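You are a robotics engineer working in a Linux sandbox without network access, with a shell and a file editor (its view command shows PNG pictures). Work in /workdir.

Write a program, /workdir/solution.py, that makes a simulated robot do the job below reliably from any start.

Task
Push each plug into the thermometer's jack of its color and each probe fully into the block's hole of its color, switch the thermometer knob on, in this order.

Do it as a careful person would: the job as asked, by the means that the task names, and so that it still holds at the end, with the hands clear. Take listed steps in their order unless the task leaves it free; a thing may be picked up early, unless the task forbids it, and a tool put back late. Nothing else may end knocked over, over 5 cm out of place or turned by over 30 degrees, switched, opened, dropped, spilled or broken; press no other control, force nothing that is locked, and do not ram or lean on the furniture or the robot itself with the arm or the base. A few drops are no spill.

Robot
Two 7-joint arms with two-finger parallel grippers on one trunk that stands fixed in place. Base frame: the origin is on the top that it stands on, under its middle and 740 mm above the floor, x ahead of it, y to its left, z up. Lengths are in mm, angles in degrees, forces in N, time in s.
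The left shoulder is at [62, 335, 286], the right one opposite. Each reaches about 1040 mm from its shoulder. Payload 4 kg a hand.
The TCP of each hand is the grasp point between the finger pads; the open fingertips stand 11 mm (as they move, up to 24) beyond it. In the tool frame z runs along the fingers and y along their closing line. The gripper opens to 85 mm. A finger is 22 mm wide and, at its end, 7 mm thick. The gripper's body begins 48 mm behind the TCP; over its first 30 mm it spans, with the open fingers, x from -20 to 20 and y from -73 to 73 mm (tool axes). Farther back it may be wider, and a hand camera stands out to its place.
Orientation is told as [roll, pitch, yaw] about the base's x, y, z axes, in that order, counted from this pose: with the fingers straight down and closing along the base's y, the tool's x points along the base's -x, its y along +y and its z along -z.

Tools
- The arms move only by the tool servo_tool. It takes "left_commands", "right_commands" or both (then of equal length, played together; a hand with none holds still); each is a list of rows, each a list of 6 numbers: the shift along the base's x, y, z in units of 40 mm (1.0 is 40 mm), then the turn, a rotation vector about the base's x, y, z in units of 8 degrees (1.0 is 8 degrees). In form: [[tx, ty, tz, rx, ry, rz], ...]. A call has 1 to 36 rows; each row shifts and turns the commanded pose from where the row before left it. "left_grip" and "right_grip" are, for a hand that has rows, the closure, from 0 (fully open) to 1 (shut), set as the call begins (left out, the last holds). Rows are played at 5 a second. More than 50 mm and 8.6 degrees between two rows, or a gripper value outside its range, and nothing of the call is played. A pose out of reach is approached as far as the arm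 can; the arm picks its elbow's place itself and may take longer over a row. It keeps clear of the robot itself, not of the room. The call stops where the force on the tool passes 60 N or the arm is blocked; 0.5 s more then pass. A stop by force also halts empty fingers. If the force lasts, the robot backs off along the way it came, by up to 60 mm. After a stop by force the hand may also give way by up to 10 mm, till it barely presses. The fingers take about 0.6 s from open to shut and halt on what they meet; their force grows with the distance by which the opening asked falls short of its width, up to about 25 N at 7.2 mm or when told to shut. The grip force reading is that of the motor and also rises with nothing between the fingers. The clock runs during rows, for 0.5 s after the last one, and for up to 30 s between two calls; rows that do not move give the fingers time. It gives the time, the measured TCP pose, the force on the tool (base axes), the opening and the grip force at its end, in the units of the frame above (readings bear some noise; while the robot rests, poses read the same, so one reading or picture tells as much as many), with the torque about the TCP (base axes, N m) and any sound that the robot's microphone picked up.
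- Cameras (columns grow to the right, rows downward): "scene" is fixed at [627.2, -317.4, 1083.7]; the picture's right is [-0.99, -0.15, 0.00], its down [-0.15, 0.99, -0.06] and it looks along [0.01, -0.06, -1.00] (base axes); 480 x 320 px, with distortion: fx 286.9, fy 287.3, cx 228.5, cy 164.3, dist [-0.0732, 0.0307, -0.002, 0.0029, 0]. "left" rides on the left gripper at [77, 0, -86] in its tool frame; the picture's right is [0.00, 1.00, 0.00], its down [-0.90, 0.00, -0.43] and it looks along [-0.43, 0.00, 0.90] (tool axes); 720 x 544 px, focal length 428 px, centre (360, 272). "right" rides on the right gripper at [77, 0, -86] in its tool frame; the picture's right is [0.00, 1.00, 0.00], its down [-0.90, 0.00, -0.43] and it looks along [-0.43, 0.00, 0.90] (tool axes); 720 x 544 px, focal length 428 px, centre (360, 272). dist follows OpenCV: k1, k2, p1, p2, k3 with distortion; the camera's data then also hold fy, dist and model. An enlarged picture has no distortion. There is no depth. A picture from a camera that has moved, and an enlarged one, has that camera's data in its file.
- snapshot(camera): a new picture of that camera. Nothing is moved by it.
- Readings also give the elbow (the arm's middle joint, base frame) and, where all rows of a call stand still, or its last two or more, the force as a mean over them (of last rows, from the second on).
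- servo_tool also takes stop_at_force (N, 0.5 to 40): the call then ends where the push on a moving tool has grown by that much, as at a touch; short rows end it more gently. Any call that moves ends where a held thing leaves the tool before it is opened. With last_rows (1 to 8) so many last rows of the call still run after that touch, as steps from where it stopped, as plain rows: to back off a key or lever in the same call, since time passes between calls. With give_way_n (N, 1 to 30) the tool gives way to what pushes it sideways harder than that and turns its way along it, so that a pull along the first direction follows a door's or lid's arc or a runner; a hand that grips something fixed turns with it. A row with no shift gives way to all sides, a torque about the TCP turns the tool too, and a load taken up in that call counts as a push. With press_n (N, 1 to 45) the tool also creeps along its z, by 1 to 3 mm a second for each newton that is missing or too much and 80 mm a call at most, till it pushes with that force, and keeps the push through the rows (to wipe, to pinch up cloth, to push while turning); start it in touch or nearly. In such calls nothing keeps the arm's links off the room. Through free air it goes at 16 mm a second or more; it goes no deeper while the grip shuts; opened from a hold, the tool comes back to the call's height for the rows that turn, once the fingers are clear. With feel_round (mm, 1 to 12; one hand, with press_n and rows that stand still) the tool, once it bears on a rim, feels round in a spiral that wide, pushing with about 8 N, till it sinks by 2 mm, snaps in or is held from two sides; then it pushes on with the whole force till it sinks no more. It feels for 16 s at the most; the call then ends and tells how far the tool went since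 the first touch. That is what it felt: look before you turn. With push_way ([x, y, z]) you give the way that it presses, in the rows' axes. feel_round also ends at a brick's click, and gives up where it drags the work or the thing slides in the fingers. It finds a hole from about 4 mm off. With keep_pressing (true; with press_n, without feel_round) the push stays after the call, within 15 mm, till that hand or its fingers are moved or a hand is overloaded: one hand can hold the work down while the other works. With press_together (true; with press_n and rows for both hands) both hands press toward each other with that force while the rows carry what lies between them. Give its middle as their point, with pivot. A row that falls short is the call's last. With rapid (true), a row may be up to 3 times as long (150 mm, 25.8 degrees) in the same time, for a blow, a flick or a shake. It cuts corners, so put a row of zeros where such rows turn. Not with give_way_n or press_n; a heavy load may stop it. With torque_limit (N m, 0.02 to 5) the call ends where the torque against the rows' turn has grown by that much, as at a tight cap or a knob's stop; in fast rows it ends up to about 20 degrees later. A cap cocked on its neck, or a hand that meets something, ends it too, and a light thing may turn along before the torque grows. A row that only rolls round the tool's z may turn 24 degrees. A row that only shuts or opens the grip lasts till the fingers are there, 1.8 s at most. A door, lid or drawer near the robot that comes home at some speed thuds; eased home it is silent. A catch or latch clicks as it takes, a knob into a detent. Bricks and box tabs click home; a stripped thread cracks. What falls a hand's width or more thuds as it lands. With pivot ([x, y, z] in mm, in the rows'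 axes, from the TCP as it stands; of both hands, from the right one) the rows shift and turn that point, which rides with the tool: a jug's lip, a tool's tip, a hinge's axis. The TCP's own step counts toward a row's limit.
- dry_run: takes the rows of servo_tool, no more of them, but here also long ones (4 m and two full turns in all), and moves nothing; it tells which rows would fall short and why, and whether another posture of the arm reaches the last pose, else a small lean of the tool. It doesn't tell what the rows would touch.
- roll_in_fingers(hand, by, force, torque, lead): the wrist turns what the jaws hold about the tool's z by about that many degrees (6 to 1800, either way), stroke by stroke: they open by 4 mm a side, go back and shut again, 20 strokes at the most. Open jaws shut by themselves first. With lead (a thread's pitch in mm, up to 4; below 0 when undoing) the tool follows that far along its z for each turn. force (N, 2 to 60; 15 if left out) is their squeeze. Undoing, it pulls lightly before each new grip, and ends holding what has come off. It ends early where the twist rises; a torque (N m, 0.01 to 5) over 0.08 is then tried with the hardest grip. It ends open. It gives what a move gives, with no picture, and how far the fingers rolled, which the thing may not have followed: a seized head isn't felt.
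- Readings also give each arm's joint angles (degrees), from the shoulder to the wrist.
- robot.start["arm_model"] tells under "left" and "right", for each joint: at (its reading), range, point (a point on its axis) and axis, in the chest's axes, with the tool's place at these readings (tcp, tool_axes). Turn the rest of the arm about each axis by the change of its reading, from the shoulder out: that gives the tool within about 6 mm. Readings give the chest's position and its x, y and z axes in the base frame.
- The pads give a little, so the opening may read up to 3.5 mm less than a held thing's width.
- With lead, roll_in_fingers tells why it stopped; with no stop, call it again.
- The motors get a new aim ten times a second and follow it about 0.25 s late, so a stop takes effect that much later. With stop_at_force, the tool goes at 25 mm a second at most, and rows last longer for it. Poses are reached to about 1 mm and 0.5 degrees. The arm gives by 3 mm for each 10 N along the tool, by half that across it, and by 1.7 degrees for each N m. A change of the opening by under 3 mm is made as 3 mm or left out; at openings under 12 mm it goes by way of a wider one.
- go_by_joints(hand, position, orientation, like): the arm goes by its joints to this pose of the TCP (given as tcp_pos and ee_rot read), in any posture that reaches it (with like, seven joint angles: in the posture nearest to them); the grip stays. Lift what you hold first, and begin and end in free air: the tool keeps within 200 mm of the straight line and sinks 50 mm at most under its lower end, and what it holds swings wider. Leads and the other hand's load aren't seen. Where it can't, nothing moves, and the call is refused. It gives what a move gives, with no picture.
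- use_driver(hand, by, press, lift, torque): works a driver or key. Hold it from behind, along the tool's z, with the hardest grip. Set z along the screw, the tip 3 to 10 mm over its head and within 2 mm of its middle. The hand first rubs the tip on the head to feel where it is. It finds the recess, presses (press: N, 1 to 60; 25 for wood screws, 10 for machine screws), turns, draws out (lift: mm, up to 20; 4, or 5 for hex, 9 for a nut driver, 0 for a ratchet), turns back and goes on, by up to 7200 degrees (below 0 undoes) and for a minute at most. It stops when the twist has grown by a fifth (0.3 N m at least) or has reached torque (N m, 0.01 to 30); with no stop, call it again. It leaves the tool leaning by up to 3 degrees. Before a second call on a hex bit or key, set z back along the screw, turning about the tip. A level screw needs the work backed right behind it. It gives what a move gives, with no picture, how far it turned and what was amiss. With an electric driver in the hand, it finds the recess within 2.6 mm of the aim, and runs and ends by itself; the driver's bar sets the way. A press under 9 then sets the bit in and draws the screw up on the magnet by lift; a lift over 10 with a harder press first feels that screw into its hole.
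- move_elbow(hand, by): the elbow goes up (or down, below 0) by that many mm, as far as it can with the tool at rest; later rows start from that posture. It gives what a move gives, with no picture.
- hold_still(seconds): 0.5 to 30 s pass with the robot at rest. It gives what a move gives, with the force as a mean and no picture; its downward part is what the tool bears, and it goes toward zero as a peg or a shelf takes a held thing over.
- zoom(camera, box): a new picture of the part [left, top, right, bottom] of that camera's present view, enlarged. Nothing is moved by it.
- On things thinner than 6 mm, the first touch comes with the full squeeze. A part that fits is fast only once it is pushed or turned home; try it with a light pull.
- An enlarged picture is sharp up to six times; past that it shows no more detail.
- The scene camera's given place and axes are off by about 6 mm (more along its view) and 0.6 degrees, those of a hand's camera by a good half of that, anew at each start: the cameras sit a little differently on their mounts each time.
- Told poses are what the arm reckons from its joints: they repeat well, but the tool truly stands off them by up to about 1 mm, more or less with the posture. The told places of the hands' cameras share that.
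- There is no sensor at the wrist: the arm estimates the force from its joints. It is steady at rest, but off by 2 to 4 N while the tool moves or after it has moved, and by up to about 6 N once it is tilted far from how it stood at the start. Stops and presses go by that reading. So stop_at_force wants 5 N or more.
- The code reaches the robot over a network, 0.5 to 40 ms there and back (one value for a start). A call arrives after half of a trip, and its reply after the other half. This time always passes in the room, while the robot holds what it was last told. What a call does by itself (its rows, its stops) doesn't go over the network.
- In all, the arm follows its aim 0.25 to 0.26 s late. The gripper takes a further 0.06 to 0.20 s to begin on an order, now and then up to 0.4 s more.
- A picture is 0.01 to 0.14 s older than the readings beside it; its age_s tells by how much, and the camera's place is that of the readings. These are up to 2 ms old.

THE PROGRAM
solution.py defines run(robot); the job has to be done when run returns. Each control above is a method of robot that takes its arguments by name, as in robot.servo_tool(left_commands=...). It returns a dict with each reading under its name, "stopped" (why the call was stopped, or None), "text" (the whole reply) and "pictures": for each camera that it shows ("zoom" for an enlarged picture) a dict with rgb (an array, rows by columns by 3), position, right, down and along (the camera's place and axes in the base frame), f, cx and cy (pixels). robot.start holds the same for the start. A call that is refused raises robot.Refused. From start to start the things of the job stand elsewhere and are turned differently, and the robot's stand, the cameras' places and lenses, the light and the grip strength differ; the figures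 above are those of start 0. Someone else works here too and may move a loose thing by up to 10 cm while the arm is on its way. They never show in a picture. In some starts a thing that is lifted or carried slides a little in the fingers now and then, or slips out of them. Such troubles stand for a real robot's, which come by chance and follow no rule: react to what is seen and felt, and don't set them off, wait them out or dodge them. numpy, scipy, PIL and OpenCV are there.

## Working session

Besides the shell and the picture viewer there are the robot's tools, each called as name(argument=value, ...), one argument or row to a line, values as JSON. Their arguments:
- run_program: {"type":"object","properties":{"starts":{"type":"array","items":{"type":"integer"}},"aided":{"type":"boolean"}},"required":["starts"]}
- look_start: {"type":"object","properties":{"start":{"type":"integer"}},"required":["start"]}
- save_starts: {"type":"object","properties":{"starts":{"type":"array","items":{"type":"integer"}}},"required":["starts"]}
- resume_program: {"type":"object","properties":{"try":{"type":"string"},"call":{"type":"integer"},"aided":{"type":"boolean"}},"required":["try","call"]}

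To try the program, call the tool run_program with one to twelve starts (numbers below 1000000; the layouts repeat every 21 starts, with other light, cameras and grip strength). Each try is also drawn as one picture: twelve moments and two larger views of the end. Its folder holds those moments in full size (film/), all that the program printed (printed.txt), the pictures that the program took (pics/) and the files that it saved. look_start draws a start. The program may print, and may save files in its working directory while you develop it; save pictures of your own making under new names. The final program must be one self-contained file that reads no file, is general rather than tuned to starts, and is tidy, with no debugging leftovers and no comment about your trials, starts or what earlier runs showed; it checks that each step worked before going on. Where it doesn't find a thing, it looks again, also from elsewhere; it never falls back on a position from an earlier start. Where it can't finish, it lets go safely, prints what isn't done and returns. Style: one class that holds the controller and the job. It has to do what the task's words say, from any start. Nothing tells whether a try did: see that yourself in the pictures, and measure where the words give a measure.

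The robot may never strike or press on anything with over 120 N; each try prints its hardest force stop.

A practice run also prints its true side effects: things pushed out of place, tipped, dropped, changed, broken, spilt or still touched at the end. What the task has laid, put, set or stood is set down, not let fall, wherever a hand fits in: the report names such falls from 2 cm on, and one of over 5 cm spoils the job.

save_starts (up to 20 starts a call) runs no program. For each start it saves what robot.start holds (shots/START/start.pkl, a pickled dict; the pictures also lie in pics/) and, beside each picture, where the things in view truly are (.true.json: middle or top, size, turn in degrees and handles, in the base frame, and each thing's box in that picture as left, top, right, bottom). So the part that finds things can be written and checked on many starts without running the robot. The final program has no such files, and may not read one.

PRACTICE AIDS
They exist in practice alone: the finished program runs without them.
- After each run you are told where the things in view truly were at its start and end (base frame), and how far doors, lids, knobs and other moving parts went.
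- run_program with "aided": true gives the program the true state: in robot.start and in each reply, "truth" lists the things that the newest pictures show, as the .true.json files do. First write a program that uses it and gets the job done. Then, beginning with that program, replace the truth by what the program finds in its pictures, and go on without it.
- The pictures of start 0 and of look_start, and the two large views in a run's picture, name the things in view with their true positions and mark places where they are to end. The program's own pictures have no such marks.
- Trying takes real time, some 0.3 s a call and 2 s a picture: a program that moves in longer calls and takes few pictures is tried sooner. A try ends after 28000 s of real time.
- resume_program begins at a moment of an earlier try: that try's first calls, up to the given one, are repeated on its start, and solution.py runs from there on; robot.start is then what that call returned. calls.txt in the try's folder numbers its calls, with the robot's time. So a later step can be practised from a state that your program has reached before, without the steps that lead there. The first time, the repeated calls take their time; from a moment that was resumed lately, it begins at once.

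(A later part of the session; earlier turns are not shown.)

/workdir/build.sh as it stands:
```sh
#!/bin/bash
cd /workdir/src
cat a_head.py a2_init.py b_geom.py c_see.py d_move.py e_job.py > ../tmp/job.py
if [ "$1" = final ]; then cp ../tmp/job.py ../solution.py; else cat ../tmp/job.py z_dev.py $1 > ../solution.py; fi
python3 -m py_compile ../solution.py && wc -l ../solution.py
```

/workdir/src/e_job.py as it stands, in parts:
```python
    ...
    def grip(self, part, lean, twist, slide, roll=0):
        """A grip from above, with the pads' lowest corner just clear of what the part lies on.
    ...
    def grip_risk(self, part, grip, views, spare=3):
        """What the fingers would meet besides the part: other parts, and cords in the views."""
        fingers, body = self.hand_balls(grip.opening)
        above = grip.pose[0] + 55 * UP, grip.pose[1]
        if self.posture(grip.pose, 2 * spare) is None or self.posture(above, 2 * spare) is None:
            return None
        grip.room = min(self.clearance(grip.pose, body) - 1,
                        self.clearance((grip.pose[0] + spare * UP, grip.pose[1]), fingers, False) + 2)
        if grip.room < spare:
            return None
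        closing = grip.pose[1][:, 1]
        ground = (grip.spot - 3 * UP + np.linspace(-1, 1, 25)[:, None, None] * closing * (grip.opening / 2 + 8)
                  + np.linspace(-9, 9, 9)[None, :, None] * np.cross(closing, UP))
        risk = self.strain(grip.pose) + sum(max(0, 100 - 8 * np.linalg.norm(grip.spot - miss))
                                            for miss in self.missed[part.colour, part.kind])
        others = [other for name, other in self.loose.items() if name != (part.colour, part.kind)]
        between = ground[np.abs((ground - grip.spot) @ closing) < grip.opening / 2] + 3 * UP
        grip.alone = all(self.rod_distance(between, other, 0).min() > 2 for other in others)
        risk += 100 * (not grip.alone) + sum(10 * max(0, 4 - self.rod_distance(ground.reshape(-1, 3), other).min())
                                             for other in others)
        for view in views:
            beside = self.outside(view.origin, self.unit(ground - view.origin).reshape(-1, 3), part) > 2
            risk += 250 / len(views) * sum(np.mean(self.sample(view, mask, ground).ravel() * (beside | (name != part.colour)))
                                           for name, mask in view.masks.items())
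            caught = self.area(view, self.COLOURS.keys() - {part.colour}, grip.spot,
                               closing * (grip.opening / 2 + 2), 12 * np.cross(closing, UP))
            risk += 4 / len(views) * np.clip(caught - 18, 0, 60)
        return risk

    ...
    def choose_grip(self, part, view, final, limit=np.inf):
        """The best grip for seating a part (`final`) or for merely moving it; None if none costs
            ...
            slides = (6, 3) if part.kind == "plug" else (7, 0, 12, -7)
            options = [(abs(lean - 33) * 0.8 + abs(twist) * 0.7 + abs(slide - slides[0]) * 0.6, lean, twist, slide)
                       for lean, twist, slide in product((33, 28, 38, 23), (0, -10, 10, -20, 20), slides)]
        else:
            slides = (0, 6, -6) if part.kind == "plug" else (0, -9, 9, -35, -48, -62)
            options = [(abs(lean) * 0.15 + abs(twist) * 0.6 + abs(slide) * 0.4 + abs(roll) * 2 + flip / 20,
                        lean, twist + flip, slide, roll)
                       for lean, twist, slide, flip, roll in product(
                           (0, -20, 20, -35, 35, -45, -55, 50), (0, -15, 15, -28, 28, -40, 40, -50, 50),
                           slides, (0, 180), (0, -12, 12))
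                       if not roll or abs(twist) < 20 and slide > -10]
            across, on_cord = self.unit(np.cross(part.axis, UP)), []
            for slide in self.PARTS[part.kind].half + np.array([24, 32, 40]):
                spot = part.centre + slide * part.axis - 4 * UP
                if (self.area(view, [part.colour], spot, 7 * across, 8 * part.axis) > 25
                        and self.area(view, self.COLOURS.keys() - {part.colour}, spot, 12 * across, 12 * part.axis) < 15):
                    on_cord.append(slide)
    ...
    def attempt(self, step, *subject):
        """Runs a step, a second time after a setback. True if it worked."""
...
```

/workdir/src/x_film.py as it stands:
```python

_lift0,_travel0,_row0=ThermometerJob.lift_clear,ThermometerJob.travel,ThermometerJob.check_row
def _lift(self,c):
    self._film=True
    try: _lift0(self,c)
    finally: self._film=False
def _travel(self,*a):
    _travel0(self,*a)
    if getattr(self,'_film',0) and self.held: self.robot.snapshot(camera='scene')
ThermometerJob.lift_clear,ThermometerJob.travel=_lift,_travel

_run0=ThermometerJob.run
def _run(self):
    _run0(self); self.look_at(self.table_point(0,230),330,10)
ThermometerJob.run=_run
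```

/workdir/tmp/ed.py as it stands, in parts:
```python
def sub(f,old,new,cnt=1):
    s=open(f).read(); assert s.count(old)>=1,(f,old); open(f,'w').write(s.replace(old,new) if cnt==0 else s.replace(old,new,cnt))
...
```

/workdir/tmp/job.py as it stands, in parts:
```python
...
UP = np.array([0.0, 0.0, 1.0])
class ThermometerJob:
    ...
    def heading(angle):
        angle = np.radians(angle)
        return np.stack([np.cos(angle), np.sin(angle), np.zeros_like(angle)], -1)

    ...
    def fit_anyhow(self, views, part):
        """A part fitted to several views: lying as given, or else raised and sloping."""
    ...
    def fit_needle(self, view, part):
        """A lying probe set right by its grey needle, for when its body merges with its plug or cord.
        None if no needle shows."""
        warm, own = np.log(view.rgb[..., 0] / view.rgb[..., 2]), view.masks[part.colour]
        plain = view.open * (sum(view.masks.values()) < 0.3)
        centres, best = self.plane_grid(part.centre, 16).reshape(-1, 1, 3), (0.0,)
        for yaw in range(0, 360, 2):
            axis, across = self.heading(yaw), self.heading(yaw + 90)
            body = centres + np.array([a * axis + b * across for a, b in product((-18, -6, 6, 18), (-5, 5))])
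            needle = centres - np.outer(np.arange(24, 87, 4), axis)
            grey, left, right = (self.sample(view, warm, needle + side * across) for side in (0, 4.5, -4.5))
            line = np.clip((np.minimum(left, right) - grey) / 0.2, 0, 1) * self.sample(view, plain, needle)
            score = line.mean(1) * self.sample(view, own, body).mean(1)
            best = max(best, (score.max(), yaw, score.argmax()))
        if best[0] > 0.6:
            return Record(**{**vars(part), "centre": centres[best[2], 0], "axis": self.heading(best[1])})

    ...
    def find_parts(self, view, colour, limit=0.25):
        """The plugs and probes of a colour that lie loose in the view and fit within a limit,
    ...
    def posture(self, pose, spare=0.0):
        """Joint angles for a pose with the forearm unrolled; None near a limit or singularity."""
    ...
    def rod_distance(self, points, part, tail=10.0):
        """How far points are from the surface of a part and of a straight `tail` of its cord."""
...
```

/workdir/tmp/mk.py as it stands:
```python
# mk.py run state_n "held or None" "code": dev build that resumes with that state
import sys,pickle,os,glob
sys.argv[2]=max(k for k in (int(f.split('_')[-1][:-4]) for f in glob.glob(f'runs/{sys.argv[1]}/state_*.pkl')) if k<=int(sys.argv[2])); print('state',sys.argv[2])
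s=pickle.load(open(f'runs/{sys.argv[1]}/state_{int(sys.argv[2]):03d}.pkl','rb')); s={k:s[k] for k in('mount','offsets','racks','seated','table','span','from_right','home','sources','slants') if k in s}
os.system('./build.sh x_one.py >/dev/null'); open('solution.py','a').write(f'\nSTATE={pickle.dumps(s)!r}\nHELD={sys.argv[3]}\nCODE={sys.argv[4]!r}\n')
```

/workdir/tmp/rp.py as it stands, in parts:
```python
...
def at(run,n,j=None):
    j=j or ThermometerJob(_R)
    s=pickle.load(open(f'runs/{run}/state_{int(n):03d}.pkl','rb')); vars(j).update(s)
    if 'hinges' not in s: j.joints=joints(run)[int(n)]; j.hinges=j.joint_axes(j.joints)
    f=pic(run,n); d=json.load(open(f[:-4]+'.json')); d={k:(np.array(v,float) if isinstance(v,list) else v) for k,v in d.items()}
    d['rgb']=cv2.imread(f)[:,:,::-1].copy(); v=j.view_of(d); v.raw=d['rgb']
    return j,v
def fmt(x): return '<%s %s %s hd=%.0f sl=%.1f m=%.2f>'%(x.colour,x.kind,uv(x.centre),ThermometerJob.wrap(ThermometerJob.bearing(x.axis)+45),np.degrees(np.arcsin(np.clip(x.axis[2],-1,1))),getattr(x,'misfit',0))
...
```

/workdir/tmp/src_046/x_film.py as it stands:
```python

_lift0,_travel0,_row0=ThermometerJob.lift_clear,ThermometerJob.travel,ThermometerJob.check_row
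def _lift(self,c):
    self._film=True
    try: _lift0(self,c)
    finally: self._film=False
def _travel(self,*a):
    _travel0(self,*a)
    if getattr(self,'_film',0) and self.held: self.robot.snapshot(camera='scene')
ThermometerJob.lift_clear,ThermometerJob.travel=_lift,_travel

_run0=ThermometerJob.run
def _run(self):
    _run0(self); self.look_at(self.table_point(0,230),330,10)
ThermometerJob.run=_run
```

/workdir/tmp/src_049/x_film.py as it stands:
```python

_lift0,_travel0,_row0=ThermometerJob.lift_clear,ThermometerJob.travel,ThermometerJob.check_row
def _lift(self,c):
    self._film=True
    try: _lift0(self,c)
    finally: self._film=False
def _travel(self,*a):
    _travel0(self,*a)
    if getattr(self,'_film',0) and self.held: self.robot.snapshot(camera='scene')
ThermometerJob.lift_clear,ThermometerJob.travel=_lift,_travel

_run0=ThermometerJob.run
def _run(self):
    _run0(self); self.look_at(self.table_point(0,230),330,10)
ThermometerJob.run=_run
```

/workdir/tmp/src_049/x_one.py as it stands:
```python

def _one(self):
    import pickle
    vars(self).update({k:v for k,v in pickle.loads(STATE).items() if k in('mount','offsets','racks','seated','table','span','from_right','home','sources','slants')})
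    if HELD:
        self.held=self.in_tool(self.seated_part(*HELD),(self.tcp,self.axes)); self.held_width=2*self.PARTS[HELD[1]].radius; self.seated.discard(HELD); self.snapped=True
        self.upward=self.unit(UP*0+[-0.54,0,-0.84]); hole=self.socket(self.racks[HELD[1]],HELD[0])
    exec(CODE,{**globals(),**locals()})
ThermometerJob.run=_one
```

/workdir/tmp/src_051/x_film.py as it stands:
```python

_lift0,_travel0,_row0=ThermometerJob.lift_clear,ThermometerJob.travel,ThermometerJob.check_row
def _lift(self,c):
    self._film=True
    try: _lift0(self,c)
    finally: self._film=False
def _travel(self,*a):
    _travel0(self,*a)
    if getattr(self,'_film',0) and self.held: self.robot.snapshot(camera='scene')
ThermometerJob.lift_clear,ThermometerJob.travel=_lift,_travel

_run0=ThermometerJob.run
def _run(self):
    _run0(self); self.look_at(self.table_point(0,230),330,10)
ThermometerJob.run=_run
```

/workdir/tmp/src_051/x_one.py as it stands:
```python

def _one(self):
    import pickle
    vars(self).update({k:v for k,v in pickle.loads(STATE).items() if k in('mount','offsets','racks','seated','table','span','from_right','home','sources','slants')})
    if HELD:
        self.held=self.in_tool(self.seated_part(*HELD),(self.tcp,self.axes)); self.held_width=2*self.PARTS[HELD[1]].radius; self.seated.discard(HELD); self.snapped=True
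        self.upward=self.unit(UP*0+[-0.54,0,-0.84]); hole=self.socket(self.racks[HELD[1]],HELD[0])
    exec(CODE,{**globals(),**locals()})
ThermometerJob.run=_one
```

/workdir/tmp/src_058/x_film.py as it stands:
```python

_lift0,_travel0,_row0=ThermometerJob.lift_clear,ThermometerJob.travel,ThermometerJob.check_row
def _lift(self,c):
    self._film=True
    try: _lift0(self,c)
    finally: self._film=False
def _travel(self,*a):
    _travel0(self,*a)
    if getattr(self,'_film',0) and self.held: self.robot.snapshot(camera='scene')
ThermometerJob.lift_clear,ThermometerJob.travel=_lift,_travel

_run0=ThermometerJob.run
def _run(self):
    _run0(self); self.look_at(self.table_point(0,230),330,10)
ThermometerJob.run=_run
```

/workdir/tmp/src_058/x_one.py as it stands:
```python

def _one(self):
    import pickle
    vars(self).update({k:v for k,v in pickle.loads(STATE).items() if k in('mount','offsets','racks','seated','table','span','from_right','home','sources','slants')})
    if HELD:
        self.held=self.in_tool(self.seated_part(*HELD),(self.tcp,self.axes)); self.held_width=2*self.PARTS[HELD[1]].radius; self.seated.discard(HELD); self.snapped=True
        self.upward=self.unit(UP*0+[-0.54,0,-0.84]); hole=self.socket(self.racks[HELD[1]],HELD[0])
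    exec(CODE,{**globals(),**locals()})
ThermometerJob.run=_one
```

View /workdir/tmp/a.png

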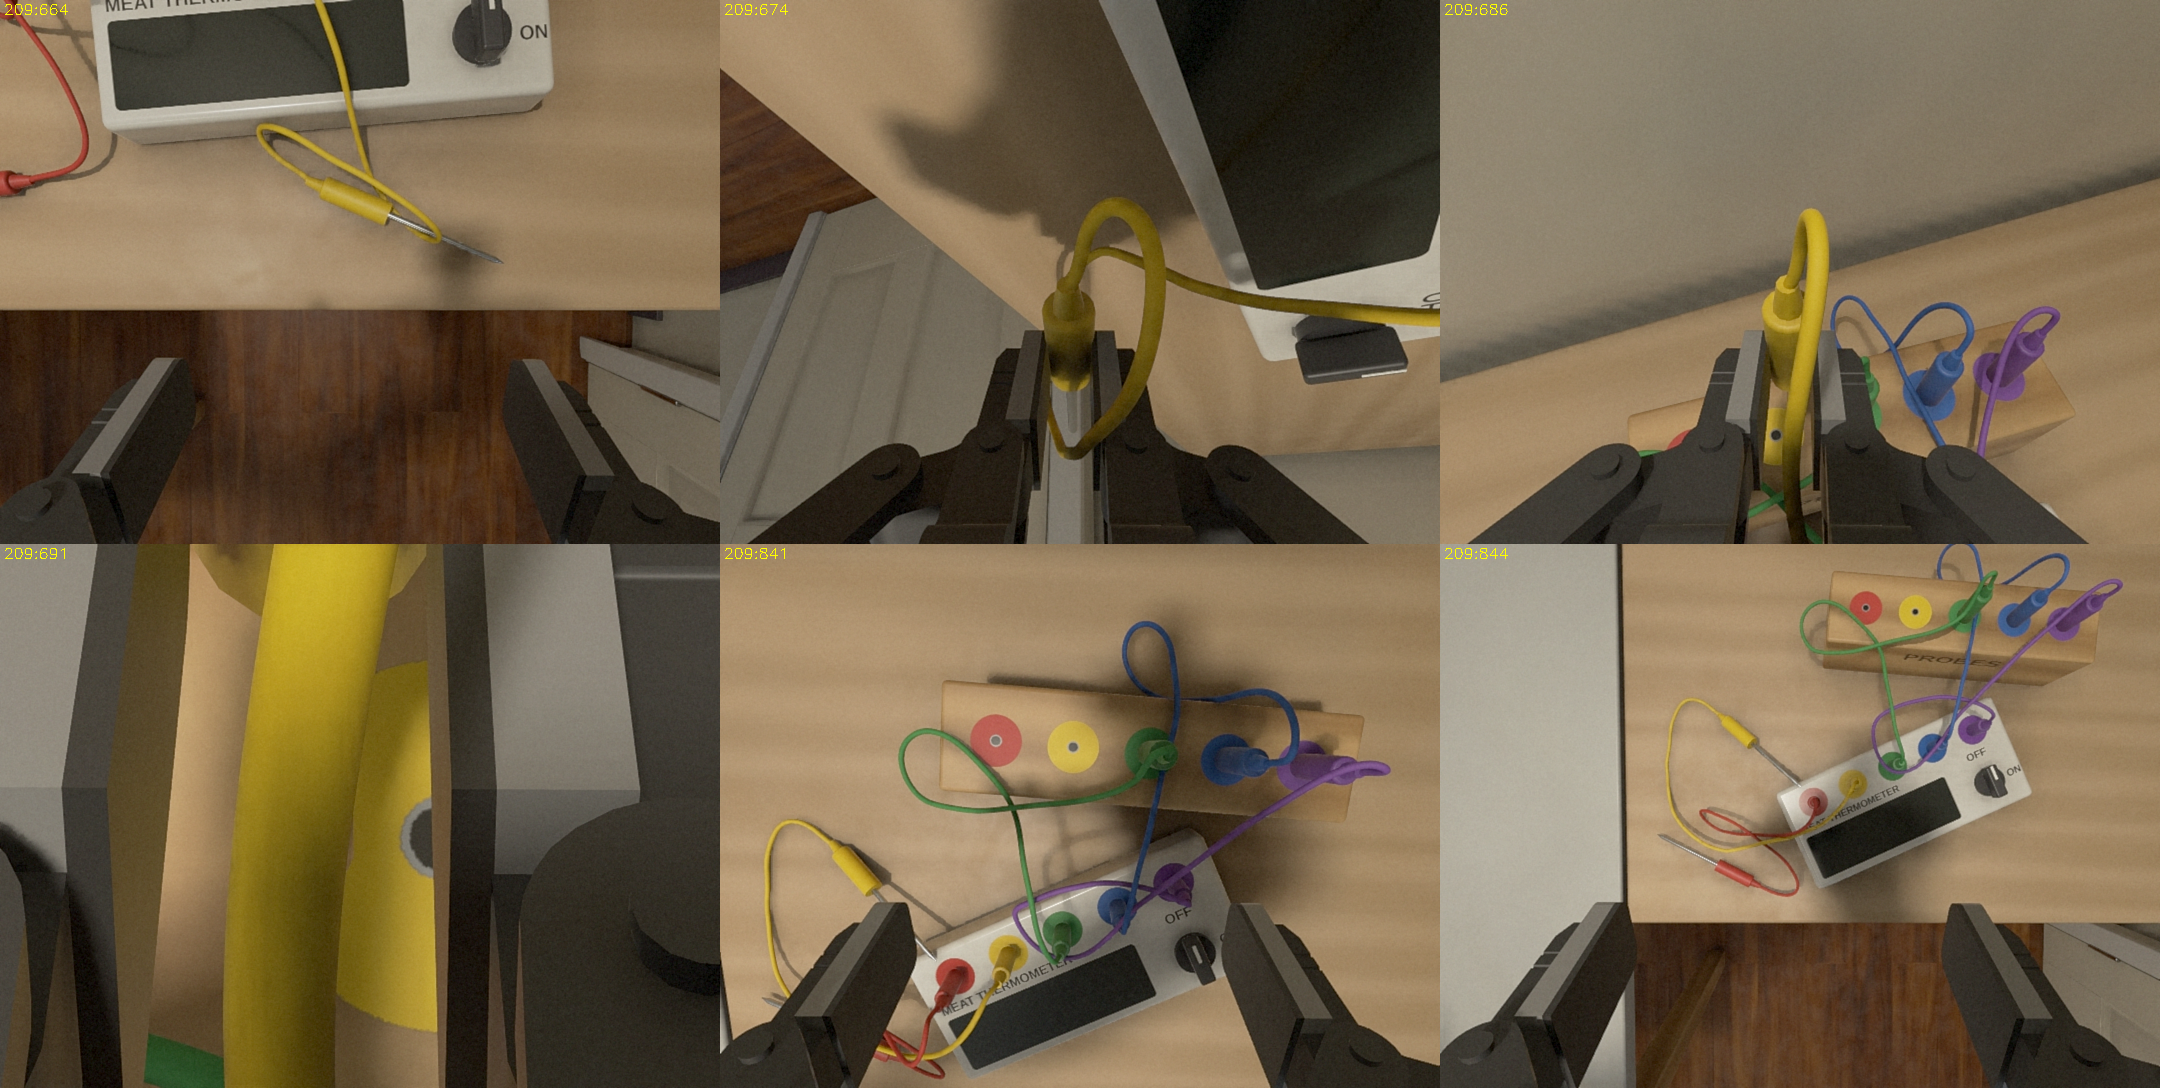

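```bash
cd /workdir && cat > src/x_knob.py <<'EOF'

def _work(self):
    self.attempt(self.survey); self.switched_on=self.attempt(self.switch_on)
ThermometerJob.work=_work
EOF
./build.sh x_knob.py
```

```text
2038 ../solution.py
```

run_program(
  starts=[0,3,7,12,14,19],
  aided=true,
)

```text
start 0: the program ran to its end; ended at 62 s after 31 calls; force stops 0; side effects: none; picture: runs/052_start0/film.png
truly, at the start (base frame, mm): red lead middle [872.0, -500.0, 2.0]; red plug middle [793.0, -599.0, 6.0], turned -49.0 degrees; red probe middle [738.0, -589.0, 7.0], turned -49.0 degrees; yellow lead middle [829.0, -430.0, 2.0]; yellow plug middle [749.0, -528.0, 6.0], turned -48.0 degrees; yellow probe middle [695.0, -518.0, 7.0], turned -48.0 degrees; green lead middle [477.0, -141.0, 2.0]; green plug middle [405.0, -246.0, 6.0], turned -44.0 degrees; green probe middle [351.0, -240.0, 7.0], turned -44.0 degrees; blue lead middle [939.0, -522.0, 2.0]; blue plug middle [893.0, -640.0, 6.0], turned -31.0 degrees; blue probe middle [838.0, -647.0, 7.0], turned -31.0 degrees; purple lead middle [573.0, -187.0, 2.0]; purple plug middle [492.0, -285.0, 6.0], turned -49.0 degrees; purple probe middle [438.0, -275.0, 7.0], turned -49.0 degrees; thermometer knob middle [666.0, -441.0, 43.0], turned to 0.0 degrees (shut 0.0, open 90.0)
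truly, at the end (base frame, mm): red lead middle [872.0, -500.0, 2.0]; red plug middle [793.0, -599.0, 6.0], turned -49.0 degrees; red probe middle [738.0, -589.0, 7.0], turned -49.0 degrees; yellow lead middle [829.0, -430.0, 2.0]; yellow plug middle [749.0, -528.0, 6.0], turned -48.0 degrees; yellow probe middle [695.0, -518.0, 7.0], turned -48.0 degrees; green lead middle [477.0, -141.0, 2.0]; green plug middle [405.0, -246.0, 6.0], turned -44.0 degrees; green probe middle [351.0, -240.0, 7.0], turned -44.0 degrees; blue lead middle [939.0, -522.0, 2.0]; blue plug middle [893.0, -640.0, 6.0], turned -31.0 degrees; blue probe middle [838.0, -647.0, 7.0], turned -31.0 degrees; purple lead middle [573.0, -187.0, 2.0]; purple plug middle [492.0, -285.0, 6.0], turned -49.0 degrees; purple probe middle [438.0, -275.0, 7.0], turned -49.0 degrees; thermometer knob middle [665.0, -442.0, 43.0], turned to 90.0 degrees (shut 0.0, open 90.0)
truly, parts that move: thermometer knob turns from 0 (shut) to 90 (open) degrees: 0 at the start, 0 to 90 on the way, 90 at the end
Not done: the red plug is not fully in; the yellow plug is not fully in; the green plug is not fully in; the blue plug is not fully in; the purple plug is not fully in; the red probe is not fully in; the yellow probe is not fully in; the green probe is not fully in; the blue probe is not fully in; the purple probe is not fully in.
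real 25 s

start 3: the program ran to its end; ended at 92 s after 40 calls; force stops 0; side effects: none; picture: runs/052_start3/film.png
truly, at the start (base frame, mm): red lead middle [879.0, -479.0, 2.0]; red plug middle [804.0, -581.0, 6.0], turned -46.0 degrees; red probe middle [749.0, -573.0, 7.0], turned -46.0 degrees; yellow lead middle [870.0, -369.0, 2.0]; yellow plug middle [816.0, -483.0, 6.0], turned -35.0 degrees; yellow probe middle [762.0, -487.0, 7.0], turned -35.0 degrees; green lead middle [524.0, -114.0, 2.0]; green plug middle [445.0, -213.0, 6.0], turned -48.0 degrees; green probe middle [391.0, -204.0, 7.0], turned -48.0 degrees; blue lead middle [1026.0, -483.0, 4.0]; blue plug middle [966.0, -586.0, 6.0], turned -72.0 degrees; blue probe middle [920.0, -556.0, 7.0], turned -72.0 degrees; purple lead middle [577.0, -154.0, 2.0]; purple plug middle [512.0, -262.0, 6.0], turned -41.0 degrees; purple probe middle [457.0, -260.0, 7.0], turned -41.0 degrees; thermometer knob middle [641.0, -459.0, 43.0], turned to 0.0 degrees (shut 0.0, open 90.0)
truly, at the end (base frame, mm): red lead middle [879.0, -479.0, 2.0]; red plug middle [804.0, -581.0, 6.0], turned -46.0 degrees; red probe middle [749.0, -573.0, 7.0], turned -46.0 degrees; yellow lead middle [870.0, -369.0, 2.0]; yellow plug middle [816.0, -483.0, 6.0], turned -35.0 degrees; yellow probe middle [762.0, -487.0, 7.0], turned -35.0 degrees; green lead middle [524.0, -114.0, 2.0]; green plug middle [445.0, -213.0, 6.0], turned -48.0 degrees; green probe middle [391.0, -204.0, 7.0], turned -48.0 degrees; blue lead middle [1026.0, -483.0, 4.0]; blue plug middle [966.0, -586.0, 6.0], turned -72.0 degrees; blue probe middle [920.0, -556.0, 7.0], turned -72.0 degrees; purple lead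 middle [577.0, -154.0, 2.0]; purple plug middle [512.0, -262.0, 6.0], turned -41.0 degrees; purple probe middle [457.0, -260.0, 7.0], turned -41.0 degrees; thermometer knob middle [641.0, -461.0, 43.0], turned to 90.0 degrees (shut 0.0, open 90.0)
truly, parts that move: thermometer knob turns from 0 (shut) to 90 (open) degrees: 0 at the start, 0 to 90 on the way, 90 at the end
Not done: the red plug is not fully in; the yellow plug is not fully in; the green plug is not fully in; the blue plug is not fully in; the purple plug is not fully in; the red probe is not fully in; the yellow probe is not fully in; the green probe is not fully in; the blue probe is not fully in; the purple probe is not fully in.
real 34 s

start 7: the program ran to its end; ended at 66 s after 34 calls; force stops 0; side effects: none; picture: runs/052_start7/film.png
truly, at the start (base frame, mm): red lead middle [890.0, -477.0, 2.0]; red plug middle [813.0, -578.0, 6.0], turned -47.0 degrees; red probe middle [758.0, -569.0, 7.0], turned -47.0 degrees; yellow lead middle [881.0, -359.0, 2.0]; yellow plug middle [809.0, -457.0, 6.0], turned -48.0 degrees; yellow probe middle [756.0, -448.0, 7.0], turned -48.0 degrees; green lead middle [538.0, -36.0, 2.0]; green plug middle [505.0, -158.0, 6.0], turned -25.0 degrees; green probe middle [452.0, -171.0, 7.0], turned -25.0 degrees; blue lead middle [916.0, -542.0, 2.0]; blue plug middle [854.0, -652.0, 6.0], turned -39.0 degrees; blue probe middle [799.0, -651.0, 7.0], turned -39.0 degrees; purple lead middle [573.0, -157.0, 2.0]; purple plug middle [508.0, -266.0, 6.0], turned -40.0 degrees; purple probe middle [454.0, -265.0, 7.0], turned -40.0 degrees; thermometer knob middle [653.0, -453.0, 43.0], turned to 0.0 degrees (shut 0.0,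 open 90.0)
truly, at the end (base frame, mm): red lead middle [890.0, -477.0, 2.0]; red plug middle [813.0, -578.0, 6.0], turned -47.0 degrees; red probe middle [758.0, -569.0, 7.0], turned -47.0 degrees; yellow lead middle [881.0, -359.0, 2.0]; yellow plug middle [809.0, -457.0, 6.0], turned -48.0 degrees; yellow probe middle [756.0, -448.0, 7.0], turned -48.0 degrees; green lead middle [538.0, -36.0, 2.0]; green plug middle [505.0, -158.0, 6.0], turned -25.0 degrees; green probe middle [452.0, -171.0, 7.0], turned -25.0 degrees; blue lead middle [916.0, -542.0, 2.0]; blue plug middle [854.0, -652.0, 6.0], turned -39.0 degrees; blue probe middle [799.0, -651.0, 7.0], turned -39.0 degrees; purple lead middle [573.0, -157.0, 2.0]; purple plug middle [508.0, -266.0, 6.0], turned -40.0 degrees; purple probe middle [454.0, -265.0, 7.0], turned -40.0 degrees; thermometer knob middle [654.0, -453.0, 43.0], turned to 90.0 degrees (shut 0.0, open 90.0)
truly, parts that move: thermometer knob turns from 0 (shut) to 90 (open) degrees: 0 at the start, 0 to 90 on the way, 90 at the end
Not done: the red plug is not fully in; the yellow plug is not fully in; the green plug is not fully in; the blue plug is not fully in; the purple plug is not fully in; the red probe is not fully in; the yellow probe is not fully in; the green probe is not fully in; the blue probe is not fully in; the purple probe is not fully in.
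real 27 s

start 12: the program ran to its end; ended at 61 s after 32 calls; force stops 0; side effects: none; picture: runs/052_start12/film.png
truly, at the start (base frame, mm): red lead middle [871.0, -473.0, 2.0]; red plug middle [806.0, -582.0, 6.0], turned -41.0 degrees; red probe middle [750.0, -579.0, 7.0], turned -41.0 degrees; yellow lead middle [812.0, -416.0, 2.0]; yellow plug middle [744.0, -523.0, 6.0], turned -41.0 degrees; yellow probe middle [690.0, -520.0, 7.0], turned -41.0 degrees; green lead middle [528.0, -69.0, 2.0]; green plug middle [464.0, -178.0, 6.0], turned -40.0 degrees; green probe middle [409.0, -176.0, 7.0], turned -40.0 degrees; blue lead middle [1015.0, -497.0, 2.0]; blue plug middle [950.0, -603.0, 6.0], turned -72.0 degrees; blue probe middle [904.0, -572.0, 7.0], turned -72.0 degrees; purple lead middle [566.0, -141.0, 2.0]; purple plug middle [507.0, -253.0, 6.0], turned -37.0 degrees; purple probe middle [453.0, -254.0, 7.0], turned -37.0 degrees; thermometer knob middle [649.0, -449.0, 43.0], turned to 0.0 degrees (shut 0.0, open 90.0)
truly, at the end (base frame, mm): red lead middle [871.0, -473.0, 2.0]; red plug middle [806.0, -582.0, 6.0], turned -41.0 degrees; red probe middle [750.0, -579.0, 7.0], turned -41.0 degrees; yellow lead middle [812.0, -416.0, 2.0]; yellow plug middle [744.0, -523.0, 6.0], turned -41.0 degrees; yellow probe middle [690.0, -520.0, 7.0], turned -41.0 degrees; green lead middle [528.0, -69.0, 2.0]; green plug middle [464.0, -178.0, 6.0], turned -40.0 degrees; green probe middle [409.0, -176.0, 7.0], turned -40.0 degrees; blue lead middle [1015.0, -497.0, 2.0]; blue plug middle [950.0, -603.0, 6.0], turned -72.0 degrees; blue probe middle [904.0, -572.0, 7.0], turned -72.0 degrees; purple lead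 middle [566.0, -141.0, 2.0]; purple plug middle [507.0, -253.0, 6.0], turned -37.0 degrees; purple probe middle [453.0, -254.0, 7.0], turned -37.0 degrees; thermometer knob middle [650.0, -448.0, 43.0], turned to 90.0 degrees (shut 0.0, open 90.0)
truly, parts that move: thermometer knob turns from 0 (shut) to 90 (open) degrees: 0 at the start, 0 to 90 on the way, 90 at the end
Not done: the red plug is not fully in; the yellow plug is not fully in; the green plug is not fully in; the blue plug is not fully in; the purple plug is not fully in; the red probe is not fully in; the yellow probe is not fully in; the green probe is not fully in; the blue probe is not fully in; the purple probe is not fully in.
real 25 s

start 14: the program ran to its end; ended at 62 s after 31 calls; force stops 0; side effects: none; picture: runs/052_start14/film.png
truly, at the start (base frame, mm): red lead middle [937.0, -425.0, 2.0]; red plug middle [874.0, -534.0, 6.0], turned -41.0 degrees; red probe middle [819.0, -531.0, 7.0], turned -41.0 degrees; yellow lead middle [816.0, -499.0, 2.0]; yellow plug middle [734.0, -599.0, 6.0], turned -69.0 degrees; yellow probe middle [686.0, -571.0, 7.0], turned -69.0 degrees; green lead middle [556.0, -89.0, 2.0]; green plug middle [482.0, -191.0, 6.0], turned -46.0 degrees; green probe middle [427.0, -184.0, 7.0], turned -46.0 degrees; blue lead middle [932.0, -526.0, 2.0]; blue plug middle [858.0, -628.0, 6.0], turned -46.0 degrees; blue probe middle [803.0, -621.0, 7.0], turned -46.0 degrees; purple lead middle [634.0, -128.0, 2.0]; purple plug middle [567.0, -236.0, 6.0], turned -45.0 degrees; purple probe middle [513.0, -230.0, 7.0], turned -45.0 degrees; thermometer knob middle [651.0, -460.0, 43.0], turned to 0.0 degrees (shut 0.0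, open 90.0)
truly, at the end (base frame, mm): red lead middle [937.0, -425.0, 2.0]; red plug middle [874.0, -534.0, 6.0], turned -41.0 degrees; red probe middle [819.0, -531.0, 7.0], turned -41.0 degrees; yellow lead middle [816.0, -499.0, 2.0]; yellow plug middle [734.0, -599.0, 6.0], turned -69.0 degrees; yellow probe middle [686.0, -571.0, 7.0], turned -69.0 degrees; green lead middle [556.0, -89.0, 2.0]; green plug middle [482.0, -191.0, 6.0], turned -46.0 degrees; green probe middle [427.0, -184.0, 7.0], turned -46.0 degrees; blue lead middle [932.0, -526.0, 2.0]; blue plug middle [858.0, -628.0, 6.0], turned -46.0 degrees; blue probe middle [803.0, -621.0, 7.0], turned -46.0 degrees; purple lead middle [634.0, -128.0, 2.0]; purple plug middle [567.0, -236.0, 6.0], turned -45.0 degrees; purple probe middle [513.0, -230.0, 7.0], turned -45.0 degrees; thermometer knob middle [652.0, -461.0, 43.0], turned to 90.0 degrees (shut 0.0, open 90.0)
truly, parts that move: thermometer knob turns from 0 (shut) to 90 (open) degrees: 0 at the start, 0 to 90 on the way, 90 at the end
Not done: the red plug is not fully in; the yellow plug is not fully in; the green plug is not fully in; the blue plug is not fully in; the purple plug is not fully in; the red probe is not fully in; the yellow probe is not fully in; the green probe is not fully in; the blue probe is not fully in; the purple probe is not fully in.
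real 24 s

start 19: the program ran to its end; ended at 92 s after 41 calls; force stops 0; side effects: none; picture: runs/052_start19/film.png
truly, at the start (base frame, mm): red lead middle [884.0, -483.0, 2.0]; red plug middle [814.0, -588.0, 6.0], turned -46.0 degrees; red probe middle [758.0, -581.0, 7.0], turned -46.0 degrees; yellow lead middle [797.0, -418.0, 2.0]; yellow plug middle [750.0, -530.0, 6.0], turned -21.0 degrees; yellow probe middle [699.0, -547.0, 7.0], turned -21.0 degrees; green lead middle [593.0, -69.0, 3.0]; green plug middle [522.0, -155.0, 6.0], turned -26.0 degrees; green probe middle [464.0, -160.0, 7.0], turned -32.0 degrees; blue lead middle [921.0, -533.0, 2.0]; blue plug middle [865.0, -646.0, 6.0], turned -36.0 degrees; blue probe middle [810.0, -649.0, 7.0], turned -36.0 degrees; purple lead middle [548.0, -132.0, 2.0]; purple plug middle [510.0, -253.0, 6.0], turned -27.0 degrees; purple probe middle [456.0, -263.0, 7.0], turned -27.0 degrees; thermometer knob middle [636.0, -467.0, 43.0], turned to 0.0 degrees (shut 0.0, open 90.0)
truly, at the end (base frame, mm): red lead middle [884.0, -483.0, 2.0]; red plug middle [814.0, -588.0, 6.0], turned -46.0 degrees; red probe middle [758.0, -581.0, 7.0], turned -46.0 degrees; yellow lead middle [797.0, -418.0, 2.0]; yellow plug middle [750.0, -530.0, 6.0], turned -21.0 degrees; yellow probe middle [699.0, -547.0, 7.0], turned -21.0 degrees; green lead middle [593.0, -69.0, 3.0]; green plug middle [522.0, -155.0, 6.0], turned -26.0 degrees; green probe middle [464.0, -160.0, 7.0], turned -32.0 degrees; blue lead middle [921.0, -533.0, 2.0]; blue plug middle [865.0, -646.0, 6.0], turned -36.0 degrees; blue probe middle [810.0, -649.0, 7.0], turned -36.0 degrees; purple lead middle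 [548.0, -132.0, 2.0]; purple plug middle [510.0, -253.0, 6.0], turned -27.0 degrees; purple probe middle [456.0, -263.0, 7.0], turned -27.0 degrees; thermometer knob middle [638.0, -468.0, 43.0], turned to 90.0 degrees (shut 0.0, open 90.0)
truly, parts that move: thermometer knob turns from 0 (shut) to 90 (open) degrees: 0 at the start, 0 to 90 on the way, 90 at the end
Not done: the red plug is not fully in; the yellow plug is not fully in; the green plug is not fully in; the blue plug is not fully in; the purple plug is not fully in; the red probe is not fully in; the yellow probe is not fully in; the green probe is not fully in; the blue probe is not fully in; the purple probe is not fully in.
real 35 s
```

```bash
cd /workdir && export PYTHONPATH=$PYTHONPATH:tmp && ./build.sh x_film.py; grep -A40 "> switch_on" runs/052_start3/log.txt | cut -c1-200;  grep -A40 "> switch_on" runs/052_start0/log.txt | cut -c1-200
```

```text
2049 ../solution.py
> switch_on ()
    #22 t=59 servo command=3 grip=0.0 [707.4 114.4 124. ] q [-52  48 -19 109 -72  46 148] F [2.4 0.  0.8] w 85.3 
    #23 t=62 servo command=8 [777.7  55.8 150.3] q [-29  38   5  88 -36  54  99] F [ 0.6 -0.9  0.3] w 85.3 
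    #24 snapshot right
< find_knob ([779.  129.1  53. ],87)
    #25 t=64 servo command=3 grip=0.65 [777.8  55.7 150.2] q [-29  38   5  88 -36  54  99] F [ 0.5 -0.4 -0.1] w 30.2 
    #26 t=65 servo command=5 [777.5 122.3 130.3] q [-31  41  -3  93 -48  42 103] F [1.7 0.1 1.3] w 30.2 
    #27 t=66 servo command=3 [777.5 120.8  91.4] q [-33  45  -5  95 -51  38 108] F [ 0.8  0.5 -0.1] w 30.2 
    #28 t=67 servo command=2 [777.9 122.8  91.6] q [-33  45  -5  95 -51  38 108] F [0.3 0.1 0.7] w 30.2 
    #29 t=68 servo command=2 [777.6 121.   91.4] q [-33  45  -5  95 -51  38 108] F [ 0.2 -0.4  0.8] w 30.2 
    #30 t=70 servo command=8 stop_at=6 [778.  120.6  69.1] q [-33  48  -6  95 -54  36 112] F [-0.3 -0.7  1. ] w 30.2 
    #31 t=72 servo command=4 grip=1.0 [777.1 121.5  69.2] q [-33  48  -6  95 -54  36 112] F [-1.3 -0.7  1.5] w 10.8 
    #32 t=78 servo command=24 torque_=0.5 [771.  128.8  69.6] q [-26  56 -47 100 -87 -62  58] F [-2.5 -4.   1.2] w 11.2 
    #33 t=79 servo command=3 grip=0.65 [771.7 129.3  69.8] q [-26  56 -47 100 -87 -62  58] F [-0.2 -2.2 -0.2] w 30.2 
    #34 t=80 servo command=1 [772.2 129.1  86.6] q [-27  54 -49 100 -89 -63  60] F [-0.8 -0.9  0.7] w 30.2 
    #35 t=84 servo command=13 [777.5 122.2  85.6] q [-37  46 -12  95 -44  34 104] F [-0.2 -0.6  1.2] w 30.2 
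    #36 t=85 servo command=4 [773.2  82.2 144.1] q [-40  39 -11  96 -41  41 101] F [1.1 0.9 0.2] w 30.2 
    #37 t=87 servo command=3 grip=0.0 [772.7  82.1 143.5] q [-41  39 -11  96 -42  41 102] F [1.  1.1 0.9] w 85.0 
    #38 t=89 servo command=5 [778.6  56.4 149.9] q [-35  39  -4  88 -29  52  95] F [-0.  -0.7  1.3] w 85.0 
    #39 snapshot right
< find_knob ([780.  127.5  53. ],2)
> go_home ()
    #40 t=92 servo command=10 [696.6 177.2 325.3] q [ 24  11  33 108 -21  22  20] F [ 1.2 -1.  -0.5] w 85.0 
> switch_on ()
    #13 t=27 servo command=3 grip=0.0 [719.1 127.1 123.3] q [-78  81 -78 105  45  25  46] F [-3.   0.9 -0.4] w 85.1 
> go_home ()
    #14 t=29 servo command=10 [685.3 192.7 326.4] q [-29  13 -32 106  22  22 -19] F [-1.4  0.   0.7] w 85.1 
    #15 t=32 servo command=10 [784.   87.8 150. ] q [-60  57 -63  83  32  53  46] F [-1.8  0.5  0.7] w 85.1 
    #16 snapshot right
< find_knob ([783.  160.2  53. ],90)
    #17 t=34 servo command=3 grip=0.65 [784.   87.8 150.1] q [-60  57 -63  83  32  52  46] F [-2.1  1.   1.2] w 30.0 
    #18 t=35 servo command=5 [784.2 153.2 129.8] q [-58  62 -64  84  32  43  47] F [-1.5  0.2 -0.7] w 30.0 
    #19 t=36 servo command=3 [784.  153.   91.6] q [-57  66 -62  85  33  39  48] F [-2.3 -0.7  0.7] w 30.0 
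    #20 t=38 servo command=8 stop_at=6 [784.3 153.2  69.9] q [-57  68 -61  85  36  37  47] F [-0.7 -0.3  0.5] w 30.0 
    #21 t=40 servo command=4 grip=1.0 [783.8 153.2  69.8] q [-57  68 -61  86  36  37  47] F [-1.9 -0.7  0.7] w 10.6 
    #22 t=46 servo command=24 torque_=0.5 [776.7 159.4  70.4] q [ 30  52  44 100 -22  15 -34] F [-1.3 -2.1  2. ] w 11.0 
    #23 t=47 servo command=3 grip=0.65 [777.4 160.1  70.4] q [ 30  53  44  99 -22  16 -35] F [-0.8 -0.3  2.4] w 29.6 
    #24 t=48 servo command=1 [777.3 159.9  86.1] q [ 30  51  45  99 -21  17 -34] F [-0.1  0.6  1.6] w 29.6 
    #25 t=51 servo command=13 [783.8 154.1  86.3] q [-57  66 -61  85  33  38  49] F [-1.2  0.4  0.2] w 29.6 
    #26 t=52 servo command=4 [784.  113.4 144.2] q [-63  61 -66  86  29  45  51] F [-1.3  0.8  0.9] w 29.6 
    #27 t=54 servo command=3 grip=0.0 [784.  113.1 143.2] q [-63  61 -66  86  29  45  51] F [-1.   1.2  0.8] w 85.1 
> go_home ()
    #28 t=57 servo command=10 [686.  191.8 326.6] q [-26  12 -29 106  19  22 -16] F [-1.4  0.1  0.5] w 85.1 
    #29 t=59 servo command=10 [784.   88.  149.2] q [-59  55 -60  83  28  51  49] F [-1.   0.1  1.4] w 85.1 
    #30 snapshot right
< find_knob ([783.3 158.9  53. ],0)
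> go_home ()
    #31 t=62 servo command=10 [685.3 192.4 325.9] q [-25  12 -28 106  19  22 -17] F [-1.7  0.8 -0.3] w 85.1 
```

```bash
cd /workdir && export PYTHONPATH=$PYTHONPATH:tmp && cat > tmp/t134.py <<'EOF'
from rp import *
import time
j,v=at('050_start204',521); j2,v2=at('050_start204',515)
g=j.find_parts(v,'blue',1.5)[0]
t=time.time()
for kind,sign in product(j.PARTS,(1,-1)):
    f=j.fit_anyhow([v,v2],Record(colour='blue',kind=kind,centre=g.centre,axis=sign*g.axis)); print(fmt(f),'miss %.2f'%f.missing)
    if kind=='probe': p=f
print(time.time()-t)
j.loose={('blue','probe'):p}
t=time.time(); gr=j.choose_grip(p,v,False); print(gr and (gr.lean,gr.twist,gr.slide,gr.roll,gr.cost,gr.opening),time.time()-t)
EOF
python tmp/t134.py; python tmp/mk.py 050_start212 178 None "self.attempt(self.install,('yellow','plug'))"
```

```text
<blue plug [1090.9  206.5   35.3] hd=-70 sl=19.5 m=0.71> miss 0.10
<blue plug [1091.5  198.4   40.1] hd=120 sl=14.9 m=0.68> miss 0.10
<blue probe [1102.9  207.9    7. ] hd=109 sl=0.0 m=0.50> miss 0.14
<blue probe [1103.1  208.3    7. ] hd=109 sl=0.0 m=0.55> miss 0.11
8.175700426101685
(-55, -50, -9, 0, np.float64(50.839827156066896), np.float64(56.61520542792997)) 0.10922503471374512
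state 165
```

```bash
cd /workdir && export PYTHONPATH=$PYTHONPATH:tmp && cat > tmp/e62.py <<'EOF'
from ed import *
sub(C,'''"axis": self.heading(best[1])})''','''"axis": self.heading(best[1]), "merged": True})''')
sub(J,'''        grip.alone = all(self.rod_distance(between, other, 0).min() > 2 for other in others)
''','''        grip.alone = (all(self.rod_distance(between, other, 0).min() > 2 for other in others)
                      and (grip.slide < -30 or not hasattr(part, "merged")))
''')
EOF
python tmp/e62.py; ./build.sh x_film.py; python tmp/t134.py | tail -1;  python tmp/mk.py 050_start212 178 None "self.attempt(self.install,('yellow','plug'))"
```

```text
2050 ../solution.py
(-55, -50, -9, 0, np.float64(150.83983001708984), np.float64(56.61520542792997)) 0.12903380393981934
state 165
```

```bash
cd /workdir && export PYTHONPATH=$PYTHONPATH:tmp && cat >> tmp/t134.py <<'EOF'
print(uv(j.shoulder))
for o in [(l,t,s) for l in (-55,-45) for t in (-50,-40) for s in (-9,-35,-48,-62)]:
    g=j.grip(p,*o); print(o,j.posture(g.pose,6) is not None,j.posture((g.pose[0]+55*UP,g.pose[1]),6) is not None,j.grip_risk(p,g,[v]),getattr(g,'room',None), np.linalg.norm(g.pose[0]-j.hand*g.pose[1][:,2]-j.shoulder).round())
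EOF
python tmp/t134.py | tail -17
```

```text
[ 275.8 -190.8  285.8]
(-55, -50, -9) True True 108.98983001708984 17.642109905095793 719.0
(-55, -50, -35) False True None None 722.0
(-55, -50, -48) False True None None 723.0
(-55, -50, -62) False False None None 726.0
(-55, -40, -9) False False None None 754.0
(-55, -40, -35) False False None None 758.0
(-55, -40, -48) False False None None 761.0
(-55, -40, -62) False False None None 764.0
(-45, -50, -9) False False None None 740.0
(-45, -50, -35) False False None None 742.0
(-45, -50, -48) False False None None 743.0
(-45, -50, -62) False False None None 745.0
(-45, -40, -9) False False None None 770.0
(-45, -40, -35) False False None None 773.0
(-45, -40, -48) False False None None 775.0
(-45, -40, -62) False False None None 777.0
```

```bash
cd /workdir && export PYTHONPATH=$PYTHONPATH:tmp && cat > tmp/e63.py <<'EOF'
from ed import *
sub(J,'(0, -20, 20, -35, 35, -45, -55, 50), (0,','(0, -20, 20, -35, 35, -45, -55, -62, 50), (0,')
EOF
python tmp/e63.py; ./build.sh x_film.py; python tmp/t134.py | sed -n 6p;  python tmp/mk.py 050_start212 178 None "self.attempt(self.install,('yellow','plug'))"
```

```text
2050 ../solution.py
(-62, -50, -35, 0, np.float64(53.3), np.float64(41.057967159325855)) 0.13297700881958008
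state 165
```

resume_program(
  try="050_start212",
  call=178,
  aided=true,
)

```text
start 212: the program ran to its end; ended at 352 s after 27 calls; force stops 0; side effects: th yellow probe is still touched; picture: runs/053_start212/film.png
truly, at the start (base frame, mm): red lead middle [869.0, -426.0, 3.0]; red plug middle [835.0, -551.0, 6.0], turned -27.0 degrees; red probe middle [782.0, -558.0, 7.0], turned -31.0 degrees; yellow lead middle [825.0, -437.0, 3.0]; yellow plug middle [739.0, -530.0, 6.0], turned -42.0 degrees; yellow probe middle [686.0, -516.0, 7.0], turned -49.0 degrees; green lead middle [530.0, -63.0, 2.0]; green plug middle [483.0, -181.0, 6.0], turned -31.0 degrees; green probe middle [429.0, -188.0, 7.0], turned -31.0 degrees; blue lead middle [944.0, -547.0, 2.0]; blue plug middle [881.0, -656.0, 6.0], turned -40.0 degrees; blue probe middle [825.0, -654.0, 7.0], turned -40.0 degrees; purple lead middle [561.0, -220.0, 2.0]; purple plug middle [474.0, -316.0, 6.0], turned -63.0 degrees; purple probe middle [425.0, -294.0, 7.0], turned -63.0 degrees; thermometer knob middle [663.0, -445.0, 43.0], turned to 0.0 degrees (shut 0.0, open 90.0)
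truly, at the end (base frame, mm): red lead middle [891.0, -396.0, 2.0]; red plug middle [837.0, -545.0, 6.0], turned -17.0 degrees; red probe middle [819.0, -470.0, 7.0], turned -8.0 degrees; yellow lead middle [788.0, -461.0, 48.0]; yellow plug middle [637.0, -597.0, 6.0], turned 126.0 degrees; yellow probe middle [842.0, -456.0, 132.0], turned -49.0 degrees; green lead middle [598.0, -270.0, 49.0]; green plug middle [642.0, -354.0, 46.0], turned -37.0 degrees; green probe middle [420.0, -165.0, 7.0], turned 61.0 degrees; blue lead middle [944.0, -547.0, 2.0]; blue plug middle [881.0, -656.0, 6.0], turned -40.0 degrees; blue probe middle [825.0, -654.0, 7.0], turned -40.0 degrees; purple lead middle [619.0, -305.0, 46.0]; purple plug middle [703.0, -411.0, 46.0], turned -67.0 degrees; purple probe middle [420.0, -281.0, 7.0], turned 109.0 degrees; thermometer knob middle [663.0, -445.0, 43.0], turned to 0.0 degrees (shut 0.0, open 90.0)
truly, parts that move: thermometer knob turns from 0 (shut) to 90 (open) degrees: 0 at the start, 0 to 0 on the way, 0 at the end
ENDED AttributeError("'types.SimpleNamespace' object has no attribute 'slide'")
real 36 s
```

```bash
cd /workdir && export PYTHONPATH=$PYTHONPATH:tmp && cat > tmp/e64.py <<'EOF'
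from ed import *
sub(J,'''                      and (grip.slide < -30 or not hasattr(part, "merged")))
''','''                      and not (hasattr(part, "merged") and (grip.spot - part.centre) @ part.axis > -30))
''')
EOF
python tmp/e64.py; ./build.sh x_film.py; python tmp/t134.py | sed -n 6p;  python tmp/mk.py 050_start212 178 None "self.attempt(self.install,('yellow','plug'))"
```

```text
2050 ../solution.py
(-62, -50, -35, 0, np.float64(53.3), np.float64(41.057967159325855)) 0.1450951099395752
state 165
```

resume_program(
  try="050_start212",
  call=178,
  aided=true,
)

```text
start 212: the program ran to its end; ended at 456 s after 87 calls; force stops 0; side effects: none; picture: runs/054_start212/film.png
truly, at the start (base frame, mm): red lead middle [869.0, -426.0, 3.0]; red plug middle [835.0, -551.0, 6.0], turned -27.0 degrees; red probe middle [782.0, -558.0, 7.0], turned -31.0 degrees; yellow lead middle [825.0, -437.0, 3.0]; yellow plug middle [739.0, -530.0, 6.0], turned -42.0 degrees; yellow probe middle [686.0, -516.0, 7.0], turned -49.0 degrees; green lead middle [530.0, -63.0, 2.0]; green plug middle [483.0, -181.0, 6.0], turned -31.0 degrees; green probe middle [429.0, -188.0, 7.0], turned -31.0 degrees; blue lead middle [944.0, -547.0, 2.0]; blue plug middle [881.0, -656.0, 6.0], turned -40.0 degrees; blue probe middle [825.0, -654.0, 7.0], turned -40.0 degrees; purple lead middle [561.0, -220.0, 2.0]; purple plug middle [474.0, -316.0, 6.0], turned -63.0 degrees; purple probe middle [425.0, -294.0, 7.0], turned -63.0 degrees; thermometer knob middle [663.0, -445.0, 43.0], turned to 0.0 degrees (shut 0.0, open 90.0)
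truly, at the end (base frame, mm): red lead middle [888.0, -394.0, 2.0]; red plug middle [837.0, -545.0, 6.0], turned -17.0 degrees; red probe middle [820.0, -470.0, 7.0], turned -6.0 degrees; yellow lead middle [586.0, -309.0, 57.0]; yellow plug middle [612.0, -325.0, 46.0], turned 10.0 degrees; yellow probe middle [516.0, -468.0, 7.0], turned 159.0 degrees; green lead middle [598.0, -270.0, 49.0]; green plug middle [642.0, -354.0, 46.0], turned -37.0 degrees; green probe middle [420.0, -165.0, 7.0], turned 61.0 degrees; blue lead middle [944.0, -547.0, 2.0]; blue plug middle [881.0, -656.0, 6.0], turned -40.0 degrees; blue probe middle [825.0, -654.0, 7.0], turned -40.0 degrees; purple lead middle [619.0, -305.0, 46.0]; purple plug middle [703.0, -412.0, 46.0], turned -67.0 degrees; purple probe middle [420.0, -280.0, 7.0], turned 109.0 degrees; thermometer knob middle [663.0, -445.0, 43.0], turned to 0.0 degrees (shut 0.0, open 90.0)
truly, parts that move: thermometer knob turns from 0 (shut) to 90 (open) degrees: 0 at the start, 0 to 0 on the way, 0 at the end
real 138 s
```

```bash
cd /workdir && export PYTHONPATH=$PYTHONPATH:tmp && python tmp/ev2.py 054_start212; cp -r src tmp/src_064; ./build.sh x_film.py
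```

```text
054_start212 
0 yellow plug 8 tow 8 lift_clear 28 lay(865,128,80) 42 lay(764,60,15) 57 seat snap out=0.5 felt=0.1
2050 ../solution.py
```

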